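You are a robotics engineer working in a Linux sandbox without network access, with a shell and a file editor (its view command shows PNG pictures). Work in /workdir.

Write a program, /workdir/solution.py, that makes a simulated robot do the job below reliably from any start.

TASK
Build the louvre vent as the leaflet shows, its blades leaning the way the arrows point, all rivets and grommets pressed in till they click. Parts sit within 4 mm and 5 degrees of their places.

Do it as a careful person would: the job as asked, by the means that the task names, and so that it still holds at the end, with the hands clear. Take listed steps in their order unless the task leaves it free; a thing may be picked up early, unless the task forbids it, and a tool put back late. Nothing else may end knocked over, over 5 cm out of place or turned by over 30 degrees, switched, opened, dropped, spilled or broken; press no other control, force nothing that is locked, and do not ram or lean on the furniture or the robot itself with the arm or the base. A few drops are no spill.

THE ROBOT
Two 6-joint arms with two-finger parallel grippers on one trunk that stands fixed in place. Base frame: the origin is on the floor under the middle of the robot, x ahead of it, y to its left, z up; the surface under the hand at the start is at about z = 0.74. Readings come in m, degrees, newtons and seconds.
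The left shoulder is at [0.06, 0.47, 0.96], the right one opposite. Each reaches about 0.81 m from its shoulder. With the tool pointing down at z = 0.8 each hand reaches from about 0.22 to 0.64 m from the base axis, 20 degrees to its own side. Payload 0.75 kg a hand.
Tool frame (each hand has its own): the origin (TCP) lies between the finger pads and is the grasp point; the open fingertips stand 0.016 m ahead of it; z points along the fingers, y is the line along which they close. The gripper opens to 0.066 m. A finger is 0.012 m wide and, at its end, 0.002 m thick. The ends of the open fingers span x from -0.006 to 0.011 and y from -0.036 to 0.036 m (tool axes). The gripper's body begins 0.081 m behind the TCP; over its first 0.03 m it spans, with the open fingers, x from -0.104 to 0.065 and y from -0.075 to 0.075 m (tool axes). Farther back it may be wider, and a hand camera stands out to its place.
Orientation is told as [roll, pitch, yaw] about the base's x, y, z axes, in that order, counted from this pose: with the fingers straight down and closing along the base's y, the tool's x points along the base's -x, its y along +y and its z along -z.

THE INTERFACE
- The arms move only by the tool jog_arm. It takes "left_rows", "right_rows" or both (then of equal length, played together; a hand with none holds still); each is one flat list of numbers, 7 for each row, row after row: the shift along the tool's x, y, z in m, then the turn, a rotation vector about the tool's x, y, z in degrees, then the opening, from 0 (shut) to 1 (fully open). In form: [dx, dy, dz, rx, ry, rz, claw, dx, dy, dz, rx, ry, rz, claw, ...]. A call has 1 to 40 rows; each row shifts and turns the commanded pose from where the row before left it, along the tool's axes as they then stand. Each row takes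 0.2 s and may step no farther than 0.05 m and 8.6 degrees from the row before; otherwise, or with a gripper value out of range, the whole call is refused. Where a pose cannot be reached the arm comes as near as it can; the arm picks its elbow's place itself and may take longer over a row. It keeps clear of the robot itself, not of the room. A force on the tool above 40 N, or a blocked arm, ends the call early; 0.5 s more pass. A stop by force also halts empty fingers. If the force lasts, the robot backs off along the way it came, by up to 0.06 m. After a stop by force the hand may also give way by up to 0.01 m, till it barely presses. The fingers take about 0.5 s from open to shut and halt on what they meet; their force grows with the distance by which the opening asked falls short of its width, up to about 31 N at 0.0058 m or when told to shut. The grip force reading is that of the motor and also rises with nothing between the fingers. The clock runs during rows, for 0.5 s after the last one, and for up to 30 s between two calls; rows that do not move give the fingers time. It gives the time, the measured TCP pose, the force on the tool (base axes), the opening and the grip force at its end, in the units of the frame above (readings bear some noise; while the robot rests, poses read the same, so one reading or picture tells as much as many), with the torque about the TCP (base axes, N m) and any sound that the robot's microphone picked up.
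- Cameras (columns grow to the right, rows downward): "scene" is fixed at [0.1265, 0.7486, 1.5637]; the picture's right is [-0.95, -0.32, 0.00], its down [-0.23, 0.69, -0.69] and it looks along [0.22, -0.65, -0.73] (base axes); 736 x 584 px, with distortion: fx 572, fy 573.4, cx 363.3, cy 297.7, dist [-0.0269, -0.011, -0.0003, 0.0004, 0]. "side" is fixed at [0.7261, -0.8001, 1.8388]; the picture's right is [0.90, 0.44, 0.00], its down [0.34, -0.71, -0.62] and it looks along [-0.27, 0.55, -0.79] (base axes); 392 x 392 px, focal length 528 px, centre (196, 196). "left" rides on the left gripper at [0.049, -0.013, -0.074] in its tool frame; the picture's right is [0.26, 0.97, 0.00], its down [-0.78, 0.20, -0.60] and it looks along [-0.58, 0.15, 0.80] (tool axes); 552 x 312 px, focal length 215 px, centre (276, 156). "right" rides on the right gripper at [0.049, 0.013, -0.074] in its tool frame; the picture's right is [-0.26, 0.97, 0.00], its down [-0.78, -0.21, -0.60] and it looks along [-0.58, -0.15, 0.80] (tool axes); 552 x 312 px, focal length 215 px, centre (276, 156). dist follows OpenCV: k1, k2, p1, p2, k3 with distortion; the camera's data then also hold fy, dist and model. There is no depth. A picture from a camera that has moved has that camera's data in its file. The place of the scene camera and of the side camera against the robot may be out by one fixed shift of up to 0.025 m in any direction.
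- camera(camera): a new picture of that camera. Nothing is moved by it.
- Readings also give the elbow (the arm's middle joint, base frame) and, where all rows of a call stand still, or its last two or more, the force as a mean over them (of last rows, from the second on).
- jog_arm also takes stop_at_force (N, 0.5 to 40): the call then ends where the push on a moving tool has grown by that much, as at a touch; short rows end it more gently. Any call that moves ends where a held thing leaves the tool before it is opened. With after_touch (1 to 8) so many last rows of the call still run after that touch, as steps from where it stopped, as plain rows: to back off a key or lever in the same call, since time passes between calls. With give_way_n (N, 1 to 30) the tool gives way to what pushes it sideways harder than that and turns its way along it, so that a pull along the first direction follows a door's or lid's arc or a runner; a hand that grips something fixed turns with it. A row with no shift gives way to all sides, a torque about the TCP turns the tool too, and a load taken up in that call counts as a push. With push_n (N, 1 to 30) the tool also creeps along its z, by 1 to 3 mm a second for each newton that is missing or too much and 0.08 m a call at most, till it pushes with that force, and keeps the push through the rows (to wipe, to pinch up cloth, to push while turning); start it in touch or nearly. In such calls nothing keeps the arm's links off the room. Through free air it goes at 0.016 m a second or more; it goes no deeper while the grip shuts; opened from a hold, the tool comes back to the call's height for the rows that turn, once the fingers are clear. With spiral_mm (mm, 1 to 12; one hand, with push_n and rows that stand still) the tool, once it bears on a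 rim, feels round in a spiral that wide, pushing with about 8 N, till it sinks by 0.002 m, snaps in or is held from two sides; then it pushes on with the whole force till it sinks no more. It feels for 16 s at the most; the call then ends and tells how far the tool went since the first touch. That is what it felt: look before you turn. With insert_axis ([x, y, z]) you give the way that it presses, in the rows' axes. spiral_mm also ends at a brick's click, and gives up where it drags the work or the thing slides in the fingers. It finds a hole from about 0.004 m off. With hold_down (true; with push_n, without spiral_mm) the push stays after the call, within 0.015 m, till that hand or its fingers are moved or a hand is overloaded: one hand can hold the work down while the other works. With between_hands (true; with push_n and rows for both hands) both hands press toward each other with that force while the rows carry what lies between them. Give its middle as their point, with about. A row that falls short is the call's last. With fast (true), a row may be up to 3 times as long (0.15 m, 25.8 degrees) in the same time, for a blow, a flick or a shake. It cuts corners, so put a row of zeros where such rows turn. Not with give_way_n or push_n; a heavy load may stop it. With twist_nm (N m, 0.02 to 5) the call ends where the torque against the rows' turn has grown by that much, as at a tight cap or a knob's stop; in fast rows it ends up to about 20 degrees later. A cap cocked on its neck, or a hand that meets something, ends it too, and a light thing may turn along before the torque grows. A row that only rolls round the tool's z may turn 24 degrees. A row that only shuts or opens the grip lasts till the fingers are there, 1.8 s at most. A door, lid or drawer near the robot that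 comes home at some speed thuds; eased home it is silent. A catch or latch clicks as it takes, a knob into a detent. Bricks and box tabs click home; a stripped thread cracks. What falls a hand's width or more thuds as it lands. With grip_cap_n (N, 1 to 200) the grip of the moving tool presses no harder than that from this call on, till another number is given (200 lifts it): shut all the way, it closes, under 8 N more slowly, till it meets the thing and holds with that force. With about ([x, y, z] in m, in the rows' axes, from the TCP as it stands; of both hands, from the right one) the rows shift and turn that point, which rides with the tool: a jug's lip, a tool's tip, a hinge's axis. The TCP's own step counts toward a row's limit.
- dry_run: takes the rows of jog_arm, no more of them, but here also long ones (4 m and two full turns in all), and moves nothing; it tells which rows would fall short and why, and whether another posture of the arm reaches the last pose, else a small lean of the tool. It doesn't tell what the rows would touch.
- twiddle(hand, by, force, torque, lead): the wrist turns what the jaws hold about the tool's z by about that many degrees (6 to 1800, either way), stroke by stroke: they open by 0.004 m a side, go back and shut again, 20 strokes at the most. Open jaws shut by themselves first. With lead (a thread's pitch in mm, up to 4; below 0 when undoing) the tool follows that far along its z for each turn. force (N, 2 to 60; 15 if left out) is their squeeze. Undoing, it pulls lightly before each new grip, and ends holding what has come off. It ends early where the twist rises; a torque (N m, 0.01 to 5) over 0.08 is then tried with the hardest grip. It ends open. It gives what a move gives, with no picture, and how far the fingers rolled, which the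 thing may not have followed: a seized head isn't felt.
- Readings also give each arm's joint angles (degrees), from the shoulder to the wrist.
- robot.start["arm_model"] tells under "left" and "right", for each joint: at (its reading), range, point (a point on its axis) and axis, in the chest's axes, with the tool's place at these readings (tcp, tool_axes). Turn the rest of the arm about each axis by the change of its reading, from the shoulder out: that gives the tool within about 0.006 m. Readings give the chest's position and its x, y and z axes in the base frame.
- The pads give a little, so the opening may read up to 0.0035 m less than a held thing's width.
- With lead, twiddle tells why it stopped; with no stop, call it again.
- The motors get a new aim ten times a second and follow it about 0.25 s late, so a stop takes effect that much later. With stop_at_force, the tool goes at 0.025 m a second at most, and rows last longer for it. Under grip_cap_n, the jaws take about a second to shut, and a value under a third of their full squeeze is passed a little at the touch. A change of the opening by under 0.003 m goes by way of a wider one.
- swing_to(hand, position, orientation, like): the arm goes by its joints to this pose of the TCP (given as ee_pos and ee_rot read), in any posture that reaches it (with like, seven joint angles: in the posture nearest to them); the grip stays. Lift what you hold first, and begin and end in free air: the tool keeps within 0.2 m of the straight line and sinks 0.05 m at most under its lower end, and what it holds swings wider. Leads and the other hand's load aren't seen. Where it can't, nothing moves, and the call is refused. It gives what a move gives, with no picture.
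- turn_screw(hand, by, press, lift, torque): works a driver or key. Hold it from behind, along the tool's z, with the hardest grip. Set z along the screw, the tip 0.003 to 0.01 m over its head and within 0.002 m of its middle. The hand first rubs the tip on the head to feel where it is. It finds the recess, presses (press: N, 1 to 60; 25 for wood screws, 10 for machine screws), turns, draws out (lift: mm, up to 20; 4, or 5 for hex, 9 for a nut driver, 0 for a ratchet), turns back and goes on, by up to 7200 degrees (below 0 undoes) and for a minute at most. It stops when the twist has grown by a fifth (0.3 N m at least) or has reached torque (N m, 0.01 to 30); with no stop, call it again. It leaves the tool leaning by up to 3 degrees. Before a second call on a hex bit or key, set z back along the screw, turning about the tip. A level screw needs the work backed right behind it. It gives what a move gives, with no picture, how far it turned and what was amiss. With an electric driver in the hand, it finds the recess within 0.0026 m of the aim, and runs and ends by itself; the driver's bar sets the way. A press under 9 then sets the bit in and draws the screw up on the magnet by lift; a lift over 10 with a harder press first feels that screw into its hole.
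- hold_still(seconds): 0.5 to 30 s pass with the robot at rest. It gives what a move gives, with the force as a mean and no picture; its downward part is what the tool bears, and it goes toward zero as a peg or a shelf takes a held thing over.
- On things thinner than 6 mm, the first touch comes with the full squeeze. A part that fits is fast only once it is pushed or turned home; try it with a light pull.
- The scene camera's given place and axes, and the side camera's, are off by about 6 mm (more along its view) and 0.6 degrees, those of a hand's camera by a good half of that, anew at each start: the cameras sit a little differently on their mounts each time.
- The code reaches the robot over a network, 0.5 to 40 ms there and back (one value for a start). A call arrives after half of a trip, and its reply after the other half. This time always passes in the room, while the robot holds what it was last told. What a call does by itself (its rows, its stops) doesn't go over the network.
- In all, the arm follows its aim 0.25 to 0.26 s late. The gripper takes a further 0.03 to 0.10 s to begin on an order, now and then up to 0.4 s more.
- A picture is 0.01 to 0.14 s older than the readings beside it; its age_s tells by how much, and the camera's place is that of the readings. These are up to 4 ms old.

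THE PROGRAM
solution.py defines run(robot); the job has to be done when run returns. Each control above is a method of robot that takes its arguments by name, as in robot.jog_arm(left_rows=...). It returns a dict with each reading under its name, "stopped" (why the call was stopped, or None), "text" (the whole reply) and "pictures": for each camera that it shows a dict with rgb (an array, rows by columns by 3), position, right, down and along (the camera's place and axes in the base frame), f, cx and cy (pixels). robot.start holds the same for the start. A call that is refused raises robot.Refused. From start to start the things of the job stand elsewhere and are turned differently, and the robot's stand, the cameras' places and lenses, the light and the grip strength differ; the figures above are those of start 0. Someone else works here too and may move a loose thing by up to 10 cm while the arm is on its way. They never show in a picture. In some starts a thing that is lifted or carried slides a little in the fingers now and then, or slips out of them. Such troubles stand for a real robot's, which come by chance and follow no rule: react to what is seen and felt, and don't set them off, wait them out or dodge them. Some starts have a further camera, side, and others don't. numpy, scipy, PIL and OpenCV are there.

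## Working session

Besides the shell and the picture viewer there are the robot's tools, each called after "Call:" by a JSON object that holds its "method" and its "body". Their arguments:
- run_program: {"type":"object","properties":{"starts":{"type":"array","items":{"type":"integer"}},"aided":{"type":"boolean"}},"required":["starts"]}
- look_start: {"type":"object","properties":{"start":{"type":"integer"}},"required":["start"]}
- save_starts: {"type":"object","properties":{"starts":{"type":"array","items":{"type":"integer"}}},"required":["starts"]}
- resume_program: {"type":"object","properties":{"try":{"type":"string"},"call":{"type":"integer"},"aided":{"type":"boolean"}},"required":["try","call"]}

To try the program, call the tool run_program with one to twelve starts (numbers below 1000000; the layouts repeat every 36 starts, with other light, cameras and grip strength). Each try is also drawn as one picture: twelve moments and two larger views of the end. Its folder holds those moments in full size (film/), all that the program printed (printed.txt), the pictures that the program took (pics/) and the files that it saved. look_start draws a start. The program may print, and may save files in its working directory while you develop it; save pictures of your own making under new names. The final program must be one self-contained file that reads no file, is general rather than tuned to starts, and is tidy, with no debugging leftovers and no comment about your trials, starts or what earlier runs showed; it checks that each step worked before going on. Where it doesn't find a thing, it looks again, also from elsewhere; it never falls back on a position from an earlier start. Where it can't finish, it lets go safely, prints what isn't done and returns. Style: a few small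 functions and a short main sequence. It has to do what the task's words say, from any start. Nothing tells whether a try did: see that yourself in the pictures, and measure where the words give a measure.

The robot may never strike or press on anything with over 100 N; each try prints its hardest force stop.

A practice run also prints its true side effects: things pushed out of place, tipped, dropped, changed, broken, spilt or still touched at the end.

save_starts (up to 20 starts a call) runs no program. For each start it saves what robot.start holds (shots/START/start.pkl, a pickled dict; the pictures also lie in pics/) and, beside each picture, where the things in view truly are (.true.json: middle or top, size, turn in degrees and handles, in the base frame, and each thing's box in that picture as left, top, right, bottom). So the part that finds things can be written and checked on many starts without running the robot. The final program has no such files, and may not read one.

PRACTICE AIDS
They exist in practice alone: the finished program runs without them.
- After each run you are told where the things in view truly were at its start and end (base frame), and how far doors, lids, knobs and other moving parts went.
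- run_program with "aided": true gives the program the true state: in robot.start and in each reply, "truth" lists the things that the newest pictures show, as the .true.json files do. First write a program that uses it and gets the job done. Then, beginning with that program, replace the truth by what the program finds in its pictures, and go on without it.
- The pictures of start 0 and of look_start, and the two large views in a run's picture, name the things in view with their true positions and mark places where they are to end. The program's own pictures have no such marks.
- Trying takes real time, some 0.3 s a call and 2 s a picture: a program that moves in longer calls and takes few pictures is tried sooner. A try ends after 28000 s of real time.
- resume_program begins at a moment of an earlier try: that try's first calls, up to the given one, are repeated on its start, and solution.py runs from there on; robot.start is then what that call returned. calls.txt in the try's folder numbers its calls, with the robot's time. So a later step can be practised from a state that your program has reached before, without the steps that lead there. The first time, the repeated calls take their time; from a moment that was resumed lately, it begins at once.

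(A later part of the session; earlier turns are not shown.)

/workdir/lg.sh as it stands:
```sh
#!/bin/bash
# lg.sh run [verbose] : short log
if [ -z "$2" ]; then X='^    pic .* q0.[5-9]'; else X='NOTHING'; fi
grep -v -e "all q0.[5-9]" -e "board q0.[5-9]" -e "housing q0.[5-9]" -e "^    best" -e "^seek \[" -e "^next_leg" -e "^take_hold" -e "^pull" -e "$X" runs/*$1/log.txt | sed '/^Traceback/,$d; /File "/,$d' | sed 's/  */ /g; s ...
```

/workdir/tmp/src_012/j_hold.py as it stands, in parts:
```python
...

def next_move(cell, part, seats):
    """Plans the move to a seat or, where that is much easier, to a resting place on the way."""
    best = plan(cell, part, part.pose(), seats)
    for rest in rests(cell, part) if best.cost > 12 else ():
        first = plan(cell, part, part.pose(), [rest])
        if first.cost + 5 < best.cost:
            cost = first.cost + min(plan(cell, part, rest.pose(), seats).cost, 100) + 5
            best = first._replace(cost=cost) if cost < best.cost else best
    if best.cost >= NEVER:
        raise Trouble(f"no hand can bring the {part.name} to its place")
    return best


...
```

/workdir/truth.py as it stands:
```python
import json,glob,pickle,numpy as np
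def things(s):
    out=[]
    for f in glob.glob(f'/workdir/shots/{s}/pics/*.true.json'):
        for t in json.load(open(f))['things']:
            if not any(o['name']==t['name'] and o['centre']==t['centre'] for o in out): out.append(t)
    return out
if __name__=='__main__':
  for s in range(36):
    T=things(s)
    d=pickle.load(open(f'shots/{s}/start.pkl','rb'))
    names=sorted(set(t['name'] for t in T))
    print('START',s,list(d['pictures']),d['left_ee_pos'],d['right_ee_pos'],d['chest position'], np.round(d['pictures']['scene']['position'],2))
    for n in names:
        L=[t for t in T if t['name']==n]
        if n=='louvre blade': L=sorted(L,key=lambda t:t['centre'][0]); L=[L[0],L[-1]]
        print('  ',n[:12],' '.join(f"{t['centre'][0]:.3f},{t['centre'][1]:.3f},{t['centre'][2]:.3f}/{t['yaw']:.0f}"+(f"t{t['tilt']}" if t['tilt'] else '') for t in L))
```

```bash
cd /workdir; for s in 6 8 26; do echo == $s; ./lg.sh 012_start$s | grep -v "^ pic\|odds" | sed '/screen/,$d' | sed 's/ F \[.*//; s/None the .* tool went.*/FELT/; s/stopped in row.*/FELT/; s/^sits.*//; s/ from .* to / /; s/ final.*//' | tr '\n' '|' | sed 's/next_move/\n/g' | cut -c1-330; echo; done
```

```text
== 6
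orient [9 t21] housing -1|seek [11 t26] [[15.0, 359.0, -3.0, 1.0, 98]]|orient [13 t38] frame 99|seek [23 t71] [[-226.0, 414.0, 0.0, 1.0, 0], [-111.0, 179.0, 12.0, 1.0, 0], [-239.0, 253.0, 12.0, 1.0, 0], [-239.0, 53.0, 12.0, 1.0, 0]]|
 [23 t71] rivet left cost 0.7 lean 10>10 [-150 244.5 13.3]|TROUBLE [25 t79] take_hold the rivet is not where it was|FAILED rivet the rivet is not where it was|
 [27 t82] rivet left cost 0.3 lean 10>10 [-150 244.5 13.3]| lined [39 t101] [0.1 -0.1 1.2 0.1 0.6 0.2]| at 6 lag 0.2 [0 -0.3 0.2 0 0 0 ]| at 0 lag 0.3 [-0.1 -0.5 0.3 0 0 0 ]||
 [46 t109] rivet left cost 0.3 lean 10>10 [-150 354.5 13.3]| lined [62 t133] [-0.4 0.2 -0.8 -0.1 0 0 ]| at 6 lag 0.1 [1.2 -0.4 0.1 -0.1 -0.3 -0.2]| at 0 lag 0.2 [0.1 0 0.2 0 -0.1 0.2]||
 [69 t141] rivet left cost 0.6 lean 10>10 [-150 299.5 13.3]| lined [88 t173] [-0.5 0.6 -0.7 0 0 -0.1]| at 6 lag -0.4 [0 0 -0.4 0.1 0 0 ]| at 0 lag 0.4 [-0.4 0.1 0.4 0.2 0.2 -0.1]||slide_board [174 t326] [-1.9 -1.2 -0.1 0 0 -0.4] board [464.9 -23.7 753.2] 0.7|
 [174 t326] grommet right cost 5.5 lean 40>40 [55 -122.3 8 ]| lined [193 t368] [0.6 0.8 0.5 0.1 -0.1 0.1]| at 0 lag 6.2 [0.7 1.2 6.1 0.4 0 0.1]| !196 t388.5 FELT| at 0 lag 5.0 [2.3 0.4 4.7 1.9 -1.7 0.6]| lined [205 t400] [-0.1 0 0.2 0.1 0.1 -0.3]| at 0 lag 6.1 [2.2 2.4 6 0.8 -0.4 0 ]| !208 t420.0 FELT| at 0 lag 6.8 [6.4 5.5 6.4 
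 [263 t557] grommet left cost 8.9 lean 10>10 [-180 125 6.5]| lined [278 t591] [-0.2 -0.4 0.6 -0.1 -0.1 0.2]| at 0 lag -1.8 [0.2 1.1 -1.9 0.3 0.1 0.1]||
 [284 t597] grommet right cost 1.2 lean 20>20 [-55 -122.3 8 ]| lined [298 t631] [0.1 0.6 0.9 0.2 -0.1 0.1]| at 0 lag 5.6 [1.2 0.9 5.6 0.2 -0.4 0.1]| !301 t637.7 FELT| at 0 lag 0.8 [1.8 1.7 0.5 1 -1.5 0.2]||
 [306 t643] grommet left cost 1.6 lean 10>10 [55 122.3 8 ]| lined [326 t684] [-0.5 -0.3 0.3 -0.1 0 0.1]| at 0 lag 5.2 [2.7 -2 5 -0.6 -0.8 0.2]| !329 t704.7 FELT| at 0 lag 6.3 [6.9 -5.4 5.6 -2.5 -2.9 -0.6]| lined [340 t720] [-0.1 -0.6 0.9 -0.1 0 0.1]| at 0 lag -0.4 [-0.3 -0.5 -0.4 0 0 0.1]| at 0 lag 0.0 [0 -0.7 0 -0.3 0.1 0.2]| !
 [348 t729] grommet left cost 1.3 lean 10>10 [-55 122.3 8 ]| lined [363 t758] [0.2 -0.6 0.6 -0.3 0 0.2]| at 0 lag 1.7 [0.6 0 1.6 -0.2 -0.2 -0.1]| at 0 lag 1.5 [0.4 -0.1 1.4 -0.2 -0.1 -0.1]| !368 t763.3 None heard: snap| !369 t764.0 None heard: pop||

== 8
orient [12 t37] housing 1|seek [15 t52] [[9.0, 284.0, -3.0, 1.0, 0]]|orient [17 t64] frame 0|seek [33 t110] [[-193.0, 400.0, 11.0, 1.0, 0], [-59.0, 409.0, -0.0, 1.0, 0], [-123.0, 380.0, 12.0, 1.0, 0], [-150.0, 503.0, -5.0, -0.0, 113]]|
 [33 t110] rivet left cost 0.2 lean 10>10 [-150 244.5 13.3]|TROUBLE [35 t115] take_hold the rivet is not where it was|FAILED rivet the rivet is not where it was|
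 [37 t118] rivet left cost 0.3 lean 10>10 [-150 244.5 13.3]| lined [49 t136] [0.7 0 -0.9 0.2 0 -0.1]| at 6 lag 8.2 [3.2 -3.3 8.1 -0.6 -0.7 0 ]| !52 t153.2 FELT| at 0 lag 1.6 [3.6 -3.7 1.2 -2.2 -2.3 -1.1]||
 [57 t159] rivet left cost 0.2 lean 10>10 [-150 189.5 13.3]| lined [75 t184] [0.6 -0.1 -1.3 0.1 0 -0.1]| at 6 lag 6.7 [1.5 -1.6 6.6 -0.5 -0.3 0 ]| !78 t190.9 FELT| at 0 lag 4.1 [8.7 -9.2 3.6 -2.6 -2.3 -0.2]|TROUBLE [85 t198] check_hold the rivet is not seen in the hand|FAILED rivet the rivet is not seen in the hand|
 [89 t204] rivet left cost 6.3 lean 30>60 [-150 299.5 13.3]| lined [100 t224] [0.3 0 0.8 -0.5 0.2 0.3]| at 6 lag 6.2 [2.2 -1.5 6.1 -0.6 -0.3 0.3]| !103 t244.6 FELT| at 0 lag 8.5 [4.1 -2.9 8.2 -1.7 -1.5 -0.5]| lined [112 t256] [0.6 -0.2 0.4 -0.1 0 0.1]| at 6 lag 3.2 [0.5 -0.5 3.1 -0.3 -0.2 0 ]| at 0 lag 9.2 [1.5 -1.2 9.1 -0.6 -0.
 [181 t371] grommet right cost 0.8 lean 10>10 [55 -122.3 8 ]| lined [196 t400] [0.2 0.1 0 0 -0.1 -0.3]| at 0 lag 5.1 [1.7 0.3 5.1 0.1 -0.5 -0.1]| !199 t407.2 FELT| at 0 lag 0.4 [1.4 -0.3 0.1 1.1 -1.5 0.1]||
 [204 t412] grommet right cost 1.6 lean 20>20 [-55 -122.3 8 ]| lined [219 t441] [0.4 0.5 0 -0.1 -0.1 -0.1]| at 0 lag 0.7 [0 -0.7 0.7 -0.1 0 0.1]| at 0 lag 0.8 [0.2 -0.3 0.8 0.1 0 0.1]| !224 t446.3 None heard: snap| !225 t447.0 None heard: pop||
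 [229 t452] grommet left cost 4.6 lean 40>40 [55 122.3 8 ]| lined [246 t487] [0.5 0.5 -0.6 0 0 0.3]| at 0 lag 4.6 [1.6 -0.9 4.5 -0.3 -0.1 0.1]| !249 t506.8 FELT| at 0 lag 5.9 [5.2 -3.5 5.4 -2.2 -1.5 0.5]| lined [259 t520] [-0.3 0.8 0.5 -0.1 0.3 -0.1]| at 0 lag 1.3 [0.6 -0.4 1.3 -0.2 0.1 0.1]| at 0 lag 1.6 [0.6 -0.5 1.6 -0.1 -0.3
 [269 t530] grommet left cost 1.5 lean 10>10 [-55 122.3 8 ]| lined [285 t559] [0.1 -0.1 1.4 0 -0.2 -0.1]| at 0 lag 1.8 [-0.1 -0.5 1.8 -0.2 -0.1 0 ]| at 0 lag 2.2 [0 -0.4 2.2 -0.2 -0.1 0 ]| !288 t562.0 None heard: snap||

== 26
orient [9 t21] housing 1|seek [11 t27] [[16.0, 301.0, -1.0, 1.0, 102]]|orient [13 t38] frame 102|seek [25 t77] [[-243.0, 215.0, 12.0, 1.0, 0], [-163.0, 495.0, -5.0, 0.0, -54], [-250.0, 64.0, 0.0, 1.0, 0], [-128.0, 434.0, -2.0, -1.0, 0]]|
 [25 t77] rivet left cost 0.2 lean 10>10 [-150 299.5 13.3]| lined [38 t100] [-0.2 0.4 -0.1 -0.2 0 0 ]| at 6 lag -1.5 [-0.1 -0.8 -1.6 -0.2 0.1 0.2]| at 0 lag -0.5 [0.3 -0.8 -0.5 -0.1 0.1 -0.3]||
 [45 t108] rivet left cost 6.2 lean 30>60 [-150 189.5 13.3]| lined [61 t137] [0.5 0.8 -0.2 0.3 0.3 -0.2]| at 6 lag 3.9 [2.4 0.2 3.8 0.2 0 -0.1]| !64 t143.8 FELT| at 0 lag -0.7 [2.3 0.5 -0.8 0.1 -1.2 0.3]||
 [69 t149] rivet left cost 0.6 lean 10>10 [-150 244.5 13.3]| lined [86 t178] [0.1 0.1 0.3 -0.1 -0.1 0 ]| at 6 lag -2.7 [0.3 0.2 -2.7 0.2 0.1 0 ]| at 0 lag -0.5 [0.1 0.4 -0.5 0 -0.3 0 ]||
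 [93 t185] rivet left cost 33.2 lean 40>50 [-180 125 7.2]| lined [105 t217] [0.6 -0.6 -0.5 0.1 0 0.3]| at 0 lag 0.8 [-0.8 -0.7 -0.1 0.1 -0.2 -0.2]||
 [111 t223] rivet left cost 13.8 lean 25>70 [-150 354.5 13.3]| lined [124 t257] [-0.2 0 -0.8 -0.1 0.2 0.4]| at 6 lag 0.7 [-0.4 -1 0.6 0.1 0.1 0.3]| at 0 lag 1.1 [-0.5 -1.1 1.1 0 0.1 0.2]||slide_board [197 t382] [-7.1 2.6 0 0 0 1.7] board [470 -29.9 753.4] -1.5|
 [197 t382] grommet right cost 5.3 lean 40>40 [55 -122.3 8 ]| lined [212 t412] [-0.2 0.3 -0.1 -0.2 -0.1 0.1]| at 0 lag 6.6 [1.1 1.3 6.5 0.5 -0.4 0 ]| !215 t431.8 FELT| at 0 lag 6.4 [6.2 4.3 6 1.5 -1.9 -0.9]| lined [227 t448] [0 0.1 2.3 0 -0.2 0.1]| at 0 lag 6.0 [2.2 1.6 5.9 0.4 -0.4 0.2]| !230 t467.5 FELT| at 0 lag 6.5 [8.3 5.7 
 [288 t610] grommet left cost 9.1 lean 10>10 [-180 125 6.5]| lined [307 t648] [0.5 0.1 -1.3 0 0 0.2]| at 0 lag 0.8 [-0.1 -0.3 0.7 -0.3 -0.1 -0.3]||
 [313 t655] grommet right cost 1.4 lean 20>20 [-55 -122.3 8 ]| lined [327 t689] [-0.6 -0.4 -0.6 0.1 0.1 0.2]| at 0 lag 5.8 [0.8 2.1 5.6 0.7 -0.2 0.2]| !330 t708.9 FELT| at 0 lag 5.7 [6.2 6 5.3 2 -1.6 -1 ]| lined [336 t716] [-0.5 -0.2 -0.8 0.1 0.4 -0.2]| at 0 lag 0.5 [-1.3 -0.6 0.5 0 0 0.1]| !338 t718.9 None heard: snap| at 0 lag
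 [343 t724] grommet left cost 2.0 lean 20>20 [55 122.3 8 ]| lined [359 t758] [0.4 0.3 -0.8 0.1 0.1 -0.1]| at 0 lag 0.5 [0.7 -0.6 0.5 -0.1 0 0 ]| !361 t760.2 None heard: snap| at 0 lag -0.3 [0.8 -0.2 -0.3 -0.2 -0.1 0.1]||
 [366 t765] grommet left cost 1.3 lean 10>10 [-55 122.3 8 ]| lined [383 t796] [0.4 -0.6 1.2 0 0 0 ]| at 0 lag 0.1 [0.5 -0.7 0.1 -0.3 -0.1 -0.1]| at 0 lag 0.9 [0.4 -0.6 0.8 0 0.2 -0.2]| !386 t798.8 None heard: snap||
```

```bash
cd /workdir; grep -c thumb runs/*/log.txt | grep -v ":0"; sed -n '/next_move.*screen/,$p' runs/012_start6/log.txt | sed 's/  */ /g' | cut -c1-130 | head -48
```

```text
next_move -> [call 373 t768] screen right cost 2.1 lean 20>20 from [ 42. -285.5 0. ] to [0. 0. 4.] final True
 pic 71 r all q0.71 [-0.1 1. 0.3 0. 0.3 -0.2]
 pic 71 r screen q0.65 [ 0.3 -0.3 -0.7 0. -0.1 0.5]
 pic 72 r all q0.67 [ 0.3 0.2 -0.1 -0.1 0.1 -0.1]
 pic 72 r screen q0.64 [-0.1 0.2 -0.3 -0.1 -0.1 0. ]
take_hold -> [call 382 t790] opening 10.9 err [-0.1 0.4 -0. -0.2 0. 0. ] q [ 23.8 31. 106.5 -20.7 26.9 37.1]
 pic 73 r all q0.71 [-0.8 0.1 -0.7 0.1 0.1 -0. ]
 pic 74 l all q0.73 [-0.3 -0.4 0.3 -0.1 -0.3 0.1]
 pic 74 l housing q0.74 [-0.1 -0. 0. -0. 0. 0. ]
 pic 74 l screen q0.63 [-0.3 1.8 0.2 0.1 0.4 0.1]
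 pic 74 r screen q0.65 [-0. 0.3 -0.4 -0.1 -0.3 0.1]
 pic 75 r all q0.71 [-0.7 1.6 0.9 -0. 0.4 -0.1]
 pic 75 r housing q0.62 [ 0. 0.1 0. -0. 0. -0. ]
 pic 76 l all q0.72 [ 0.1 0. -0.2 0.1 -0. 0. ]
 pic 76 l housing q0.73 [-0. -0. -0.1 0. 0. -0. ]
 pic 76 l screen q0.60 [ 0. 0.3 -0. -0.1 0.2 0.1]
 pic 76 r screen q0.61 [-0. -0. -0.1 0.1 -0.1 -0. ]
 lined [call 393 t810] [ 0.4 0.2 0.1 0. -0.1 0.2]
 pic 77 r all q0.67 [-0.1 0.1 0.1 -0. -0. 0. ]
 pic 77 r housing q0.63 [ 0.1 0. 0. -0. -0.1 -0. ]
 pic 78 l all q0.71 [ 0.1 0. -0. 0. -0. 0. ]
 pic 78 l housing q0.72 [ 0. -0. 0. -0. -0. -0.]
 pic 78 l screen q0.64 [ 0.2 0.1 0.5 -0.2 -2. -0.1]
 pic 78 r screen q0.60 [ 0.2 -0.1 -0.2 -0.2 0. -0.2]
 at 50 lag 7.5 [ 2. 0.5 3.9 -0.2 -2.4 -0. ] F [0. 1.5 4.2]
 pic 79 r all q0.73 [-0.2 -0. -0.1 -0. 0. 0. ]
 pic 79 r housing q0.63 [ 0. -0. 0. -0. -0. 0.]
 pic 80 l all q0.72 [ 0. 0. -0. 0. -0. -0.]
 pic 80 l housing q0.73 [-0. -0. 0. -0. 0. -0.]
 pic 80 l screen q0.62 [ 0.1 0. 0.4 -0. -0.6 0. ]
 pic 80 r screen q0.64 [ 0.1 0. -0.2 0.1 -0.2 0.1]
 lined [call 402 t820] [ 0.1 0.5 0.5 0.1 0. -0.1]
 pic 81 r all q0.70 [-0.2 0.2 -0. -0. 0. 0. ]
 pic 81 r housing q0.67 [ 0.1 0. 0. -0. -0. -0. ]
 pic 82 l all q0.71 [ 0. -0.1 -0. 0. -0. 0. ]
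 pic 82 l housing q0.72 [-0. -0. 0. -0. 0. -0.]
 pic 82 l screen q0.63 [ 0.6 0.1 0.5 -0.2 -2.9 -0.1]
 pic 82 r screen q0.64 [-0.1 -0.1 -0.2 -0.1 -0.3 -0.2]
 at 50 lag 7.4 [ 1.1 -0.2 2.6 -0.1 -3.5 -0.3] F [-0.1 0. 4.1]
 pic 83 r all q0.72 [-0.3 0.4 0. 0. 0. 0.1]
 pic 84 l all q0.71 [-0.1 -0.1 0. -0. -0. -0. ]
 pic 84 l housing q0.72 [-0.1 -0. -0. -0. 0. -0. ]
 pic 84 l screen q0.63 [ 0.2 0.3 0.2 0. -0.3 0. ]
 pic 84 r screen q0.65 [-0.1 -0. -0.2 0. -0.1 -0.1]
 lined [call 410 t828] [ 0.5 0.3 0.8 -0.2 0.2 -0.1]
 pic 85 r all q0.69 [-0.2 0. 0.1 -0. 0.1 -0. ]
 pic 85 r housing q0.68 [ 0.2 -0. 0. -0. -0. -0. ]
 pic 86 l all q0.71 [ 0. 0. -0. 0. -0. -0.]
```

```bash
cd /workdir; ls runs/012_start0/pics | tail -5; ls runs/012_start0/film; head -c 600 runs/012_start0/printed.txt; echo; grep -n "grommet\|rivet" shots/0/pics/000_scene.true.json | head -3; python3 - <<'E'
from truth import things
seen=set()
for s in range(36):
  for t in things(s):
    if t['name'] not in seen: seen.add(t['name']); print({k:v for k,v in t.items() if k!='box'})
E
```

```text
480_left.png
482_right.json
482_right.png
483_left.json
483_left.png
00_0s.png
01_38s.png
02_80s.png
03_108s.png
04_139s.png
05_175s.png
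06_256s.png
07_318s.png
08_395s.png
09_489s.png
10_650s.png
11_796s.png

             ~^^^^^^^^^
  File "solution.py", line 1080, in next_move
    raise Trouble(f"no hand can bring the {part.name} to its place")
<run_path>.Trouble: no hand can bring the comb to its place

calls 452 pics 135 sim 795.6 cpu 109

1:{"time_s": 0.0, "things": [{"name": "insect screen", "centre": [0.567, -0.265, 0.761], "size": [0.181, 0.153, 0.018], "yaw": -90.0, "tilt": 0, "foot_top_z": [0.752, 0.77], "box": [286, 159, 375, 217]}, {"name": "slotted blade comb", "centre": [0.37, 0.02, 0.775], "size": [0.011, 0.162, 0.047], "yaw": 0.0, "tilt": 0, "foot_top_z": [0.752, 0.799], "box": [356, 245, 389, 320]}, {"name": "slotted blade comb", "centre": [0.315, 0.02, 0.775], "size": [0.011, 0.162, 0.047], "yaw": 0.0, "tilt": 0, "foot_top_z": [0.752, 0.799], "box": [384, 251, 415, 327]}, {"name": "louvre blade", "centre": [0.305, -0.265, 0.775], "size": [0.181, 0.003, 0.047], "yaw": -90.0, "tilt": 0, "foot_top_z": [0.752, 0.799], "box": [430, 175, 452, 235]}, {"name": "louvre blade", "centre": [0.336, -0.265, 0.775], "size": [0.181, 0.003, 0.047], "yaw": -90.0, "tilt": 0, "foot_top_z": [0.752, 0.799], "box": [416, 189, 435, 232]}, {"name": "louvre blade", "centre": [0.367, -0.265, 0.775], "size": [0.181, 0.003, 0.047], "yaw": -90.0, "tilt": 0, "foot_top_z": [0.752, 0.799], "box": [402, 180, 424, 229]}, {"name": "louvre blade", "centre": [0.398, -0.265, 0.775], "size": [0.181, 0.003, 0.047], "yaw": -90.0, "tilt": 0, "foot_top_z": [0.752, 0.799], "box": [389, 188, 405, 226]}, {"name": "louvre blade", "centre": [0.429, -0.265, 0.775], "size": [0.181, 0.003, 0.047], "yaw": -90.0, "tilt": 0, "foot_top_z": [0.752, 0.799], "box": [375, 165, 400, 223]}, {"name": "louvre blade", "centre": [0.46, -0.265, 0.775],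 "size": [0.181, 0.003, 0.047], "yaw": -90.0, "tilt": 0, "foot_top_z": [0.752, 0.799], "box": [362, 162, 388, 220]}, {"name": "face frame", "centre": [0.527, 0.386, 0.77], "size": [0.196, 0.212, 0.036], "yaw": -109.0, "tilt": 0, "foot_top_z": [0.752, 0.788], "box": [113, 348, 296, 510]}, {"name": "push rivet", "centre": [0.272, 0.297, 0.751], "size": [0.015, 0.015, 0.022], "yaw": 102.0, "tilt": 0, "foot_top_z": [0.74, 0.762], "box": [371, 417, 380, 428]}, {"name": "rubber grommet", "centre": [0.32, 0.375, 0.768], "size": [0.018, 0.018, 0.016], "yaw": -90.0, "tilt": 0, "foot_top_z": [0.76, 0.776], "box": [323, 443, 335, 457]}, {"name": "push rivet", "centre": [0.406, 0.191, 0.763], "size": [0.015, 0.015, 0.022], "yaw": 177.0, "tilt": 0, "foot_top_z": [0.752, 0.774], "box": [318, 341, 326, 353]}, {"name": "rubber grommet", "centre": [0.32, 0.32, 0.768], "size": [0.018, 0.018, 0.016], "yaw": -90.0, "tilt": 0, "foot_top_z": [0.76, 0.776], "box": [336, 414, 347, 427]}, {"name": "push rivet", "centre": [0.537, 0.219, 0.763], "size": [0.015, 0.015, 0.022], "yaw": -71.0, "tilt": 0, "foot_top_z": [0.752, 0.774], "box": [243, 333, 251, 345]}, {"name": "rubber grommet", "centre": [0.32, 0.265, 0.768], "size": [0.018, 0.018, 0.016], "yaw": -90.0, "tilt": 0, "foot_top_z": [0.76, 0.776], "box": [348, 386, 359, 398]}]}
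{'name': 'insect screen', 'centre': [0.567, -0.265, 0.761], 'size': [0.181, 0.153, 0.018], 'yaw': -90.0, 'tilt': 0, 'foot_top_z': [0.752, 0.77]}
{'name': 'slotted blade comb', 'centre': [0.37, 0.02, 0.775], 'size': [0.011, 0.162, 0.047], 'yaw': 0.0, 'tilt': 0, 'foot_top_z': [0.752, 0.799]}
{'name': 'louvre blade', 'centre': [0.305, -0.265, 0.775], 'size': [0.181, 0.003, 0.047], 'yaw': -90.0, 'tilt': 0, 'foot_top_z': [0.752, 0.799]}
{'name': 'face frame', 'centre': [0.527, 0.386, 0.77], 'size': [0.196, 0.212, 0.036], 'yaw': -109.0, 'tilt': 0, 'foot_top_z': [0.752, 0.788]}
{'name': 'push rivet', 'centre': [0.272, 0.297, 0.751], 'size': [0.015, 0.015, 0.022], 'yaw': 102.0, 'tilt': 0, 'foot_top_z': [0.74, 0.762]}
{'name': 'rubber grommet', 'centre': [0.32, 0.375, 0.768], 'size': [0.018, 0.018, 0.016], 'yaw': -90.0, 'tilt': 0, 'foot_top_z': [0.76, 0.776]}
```

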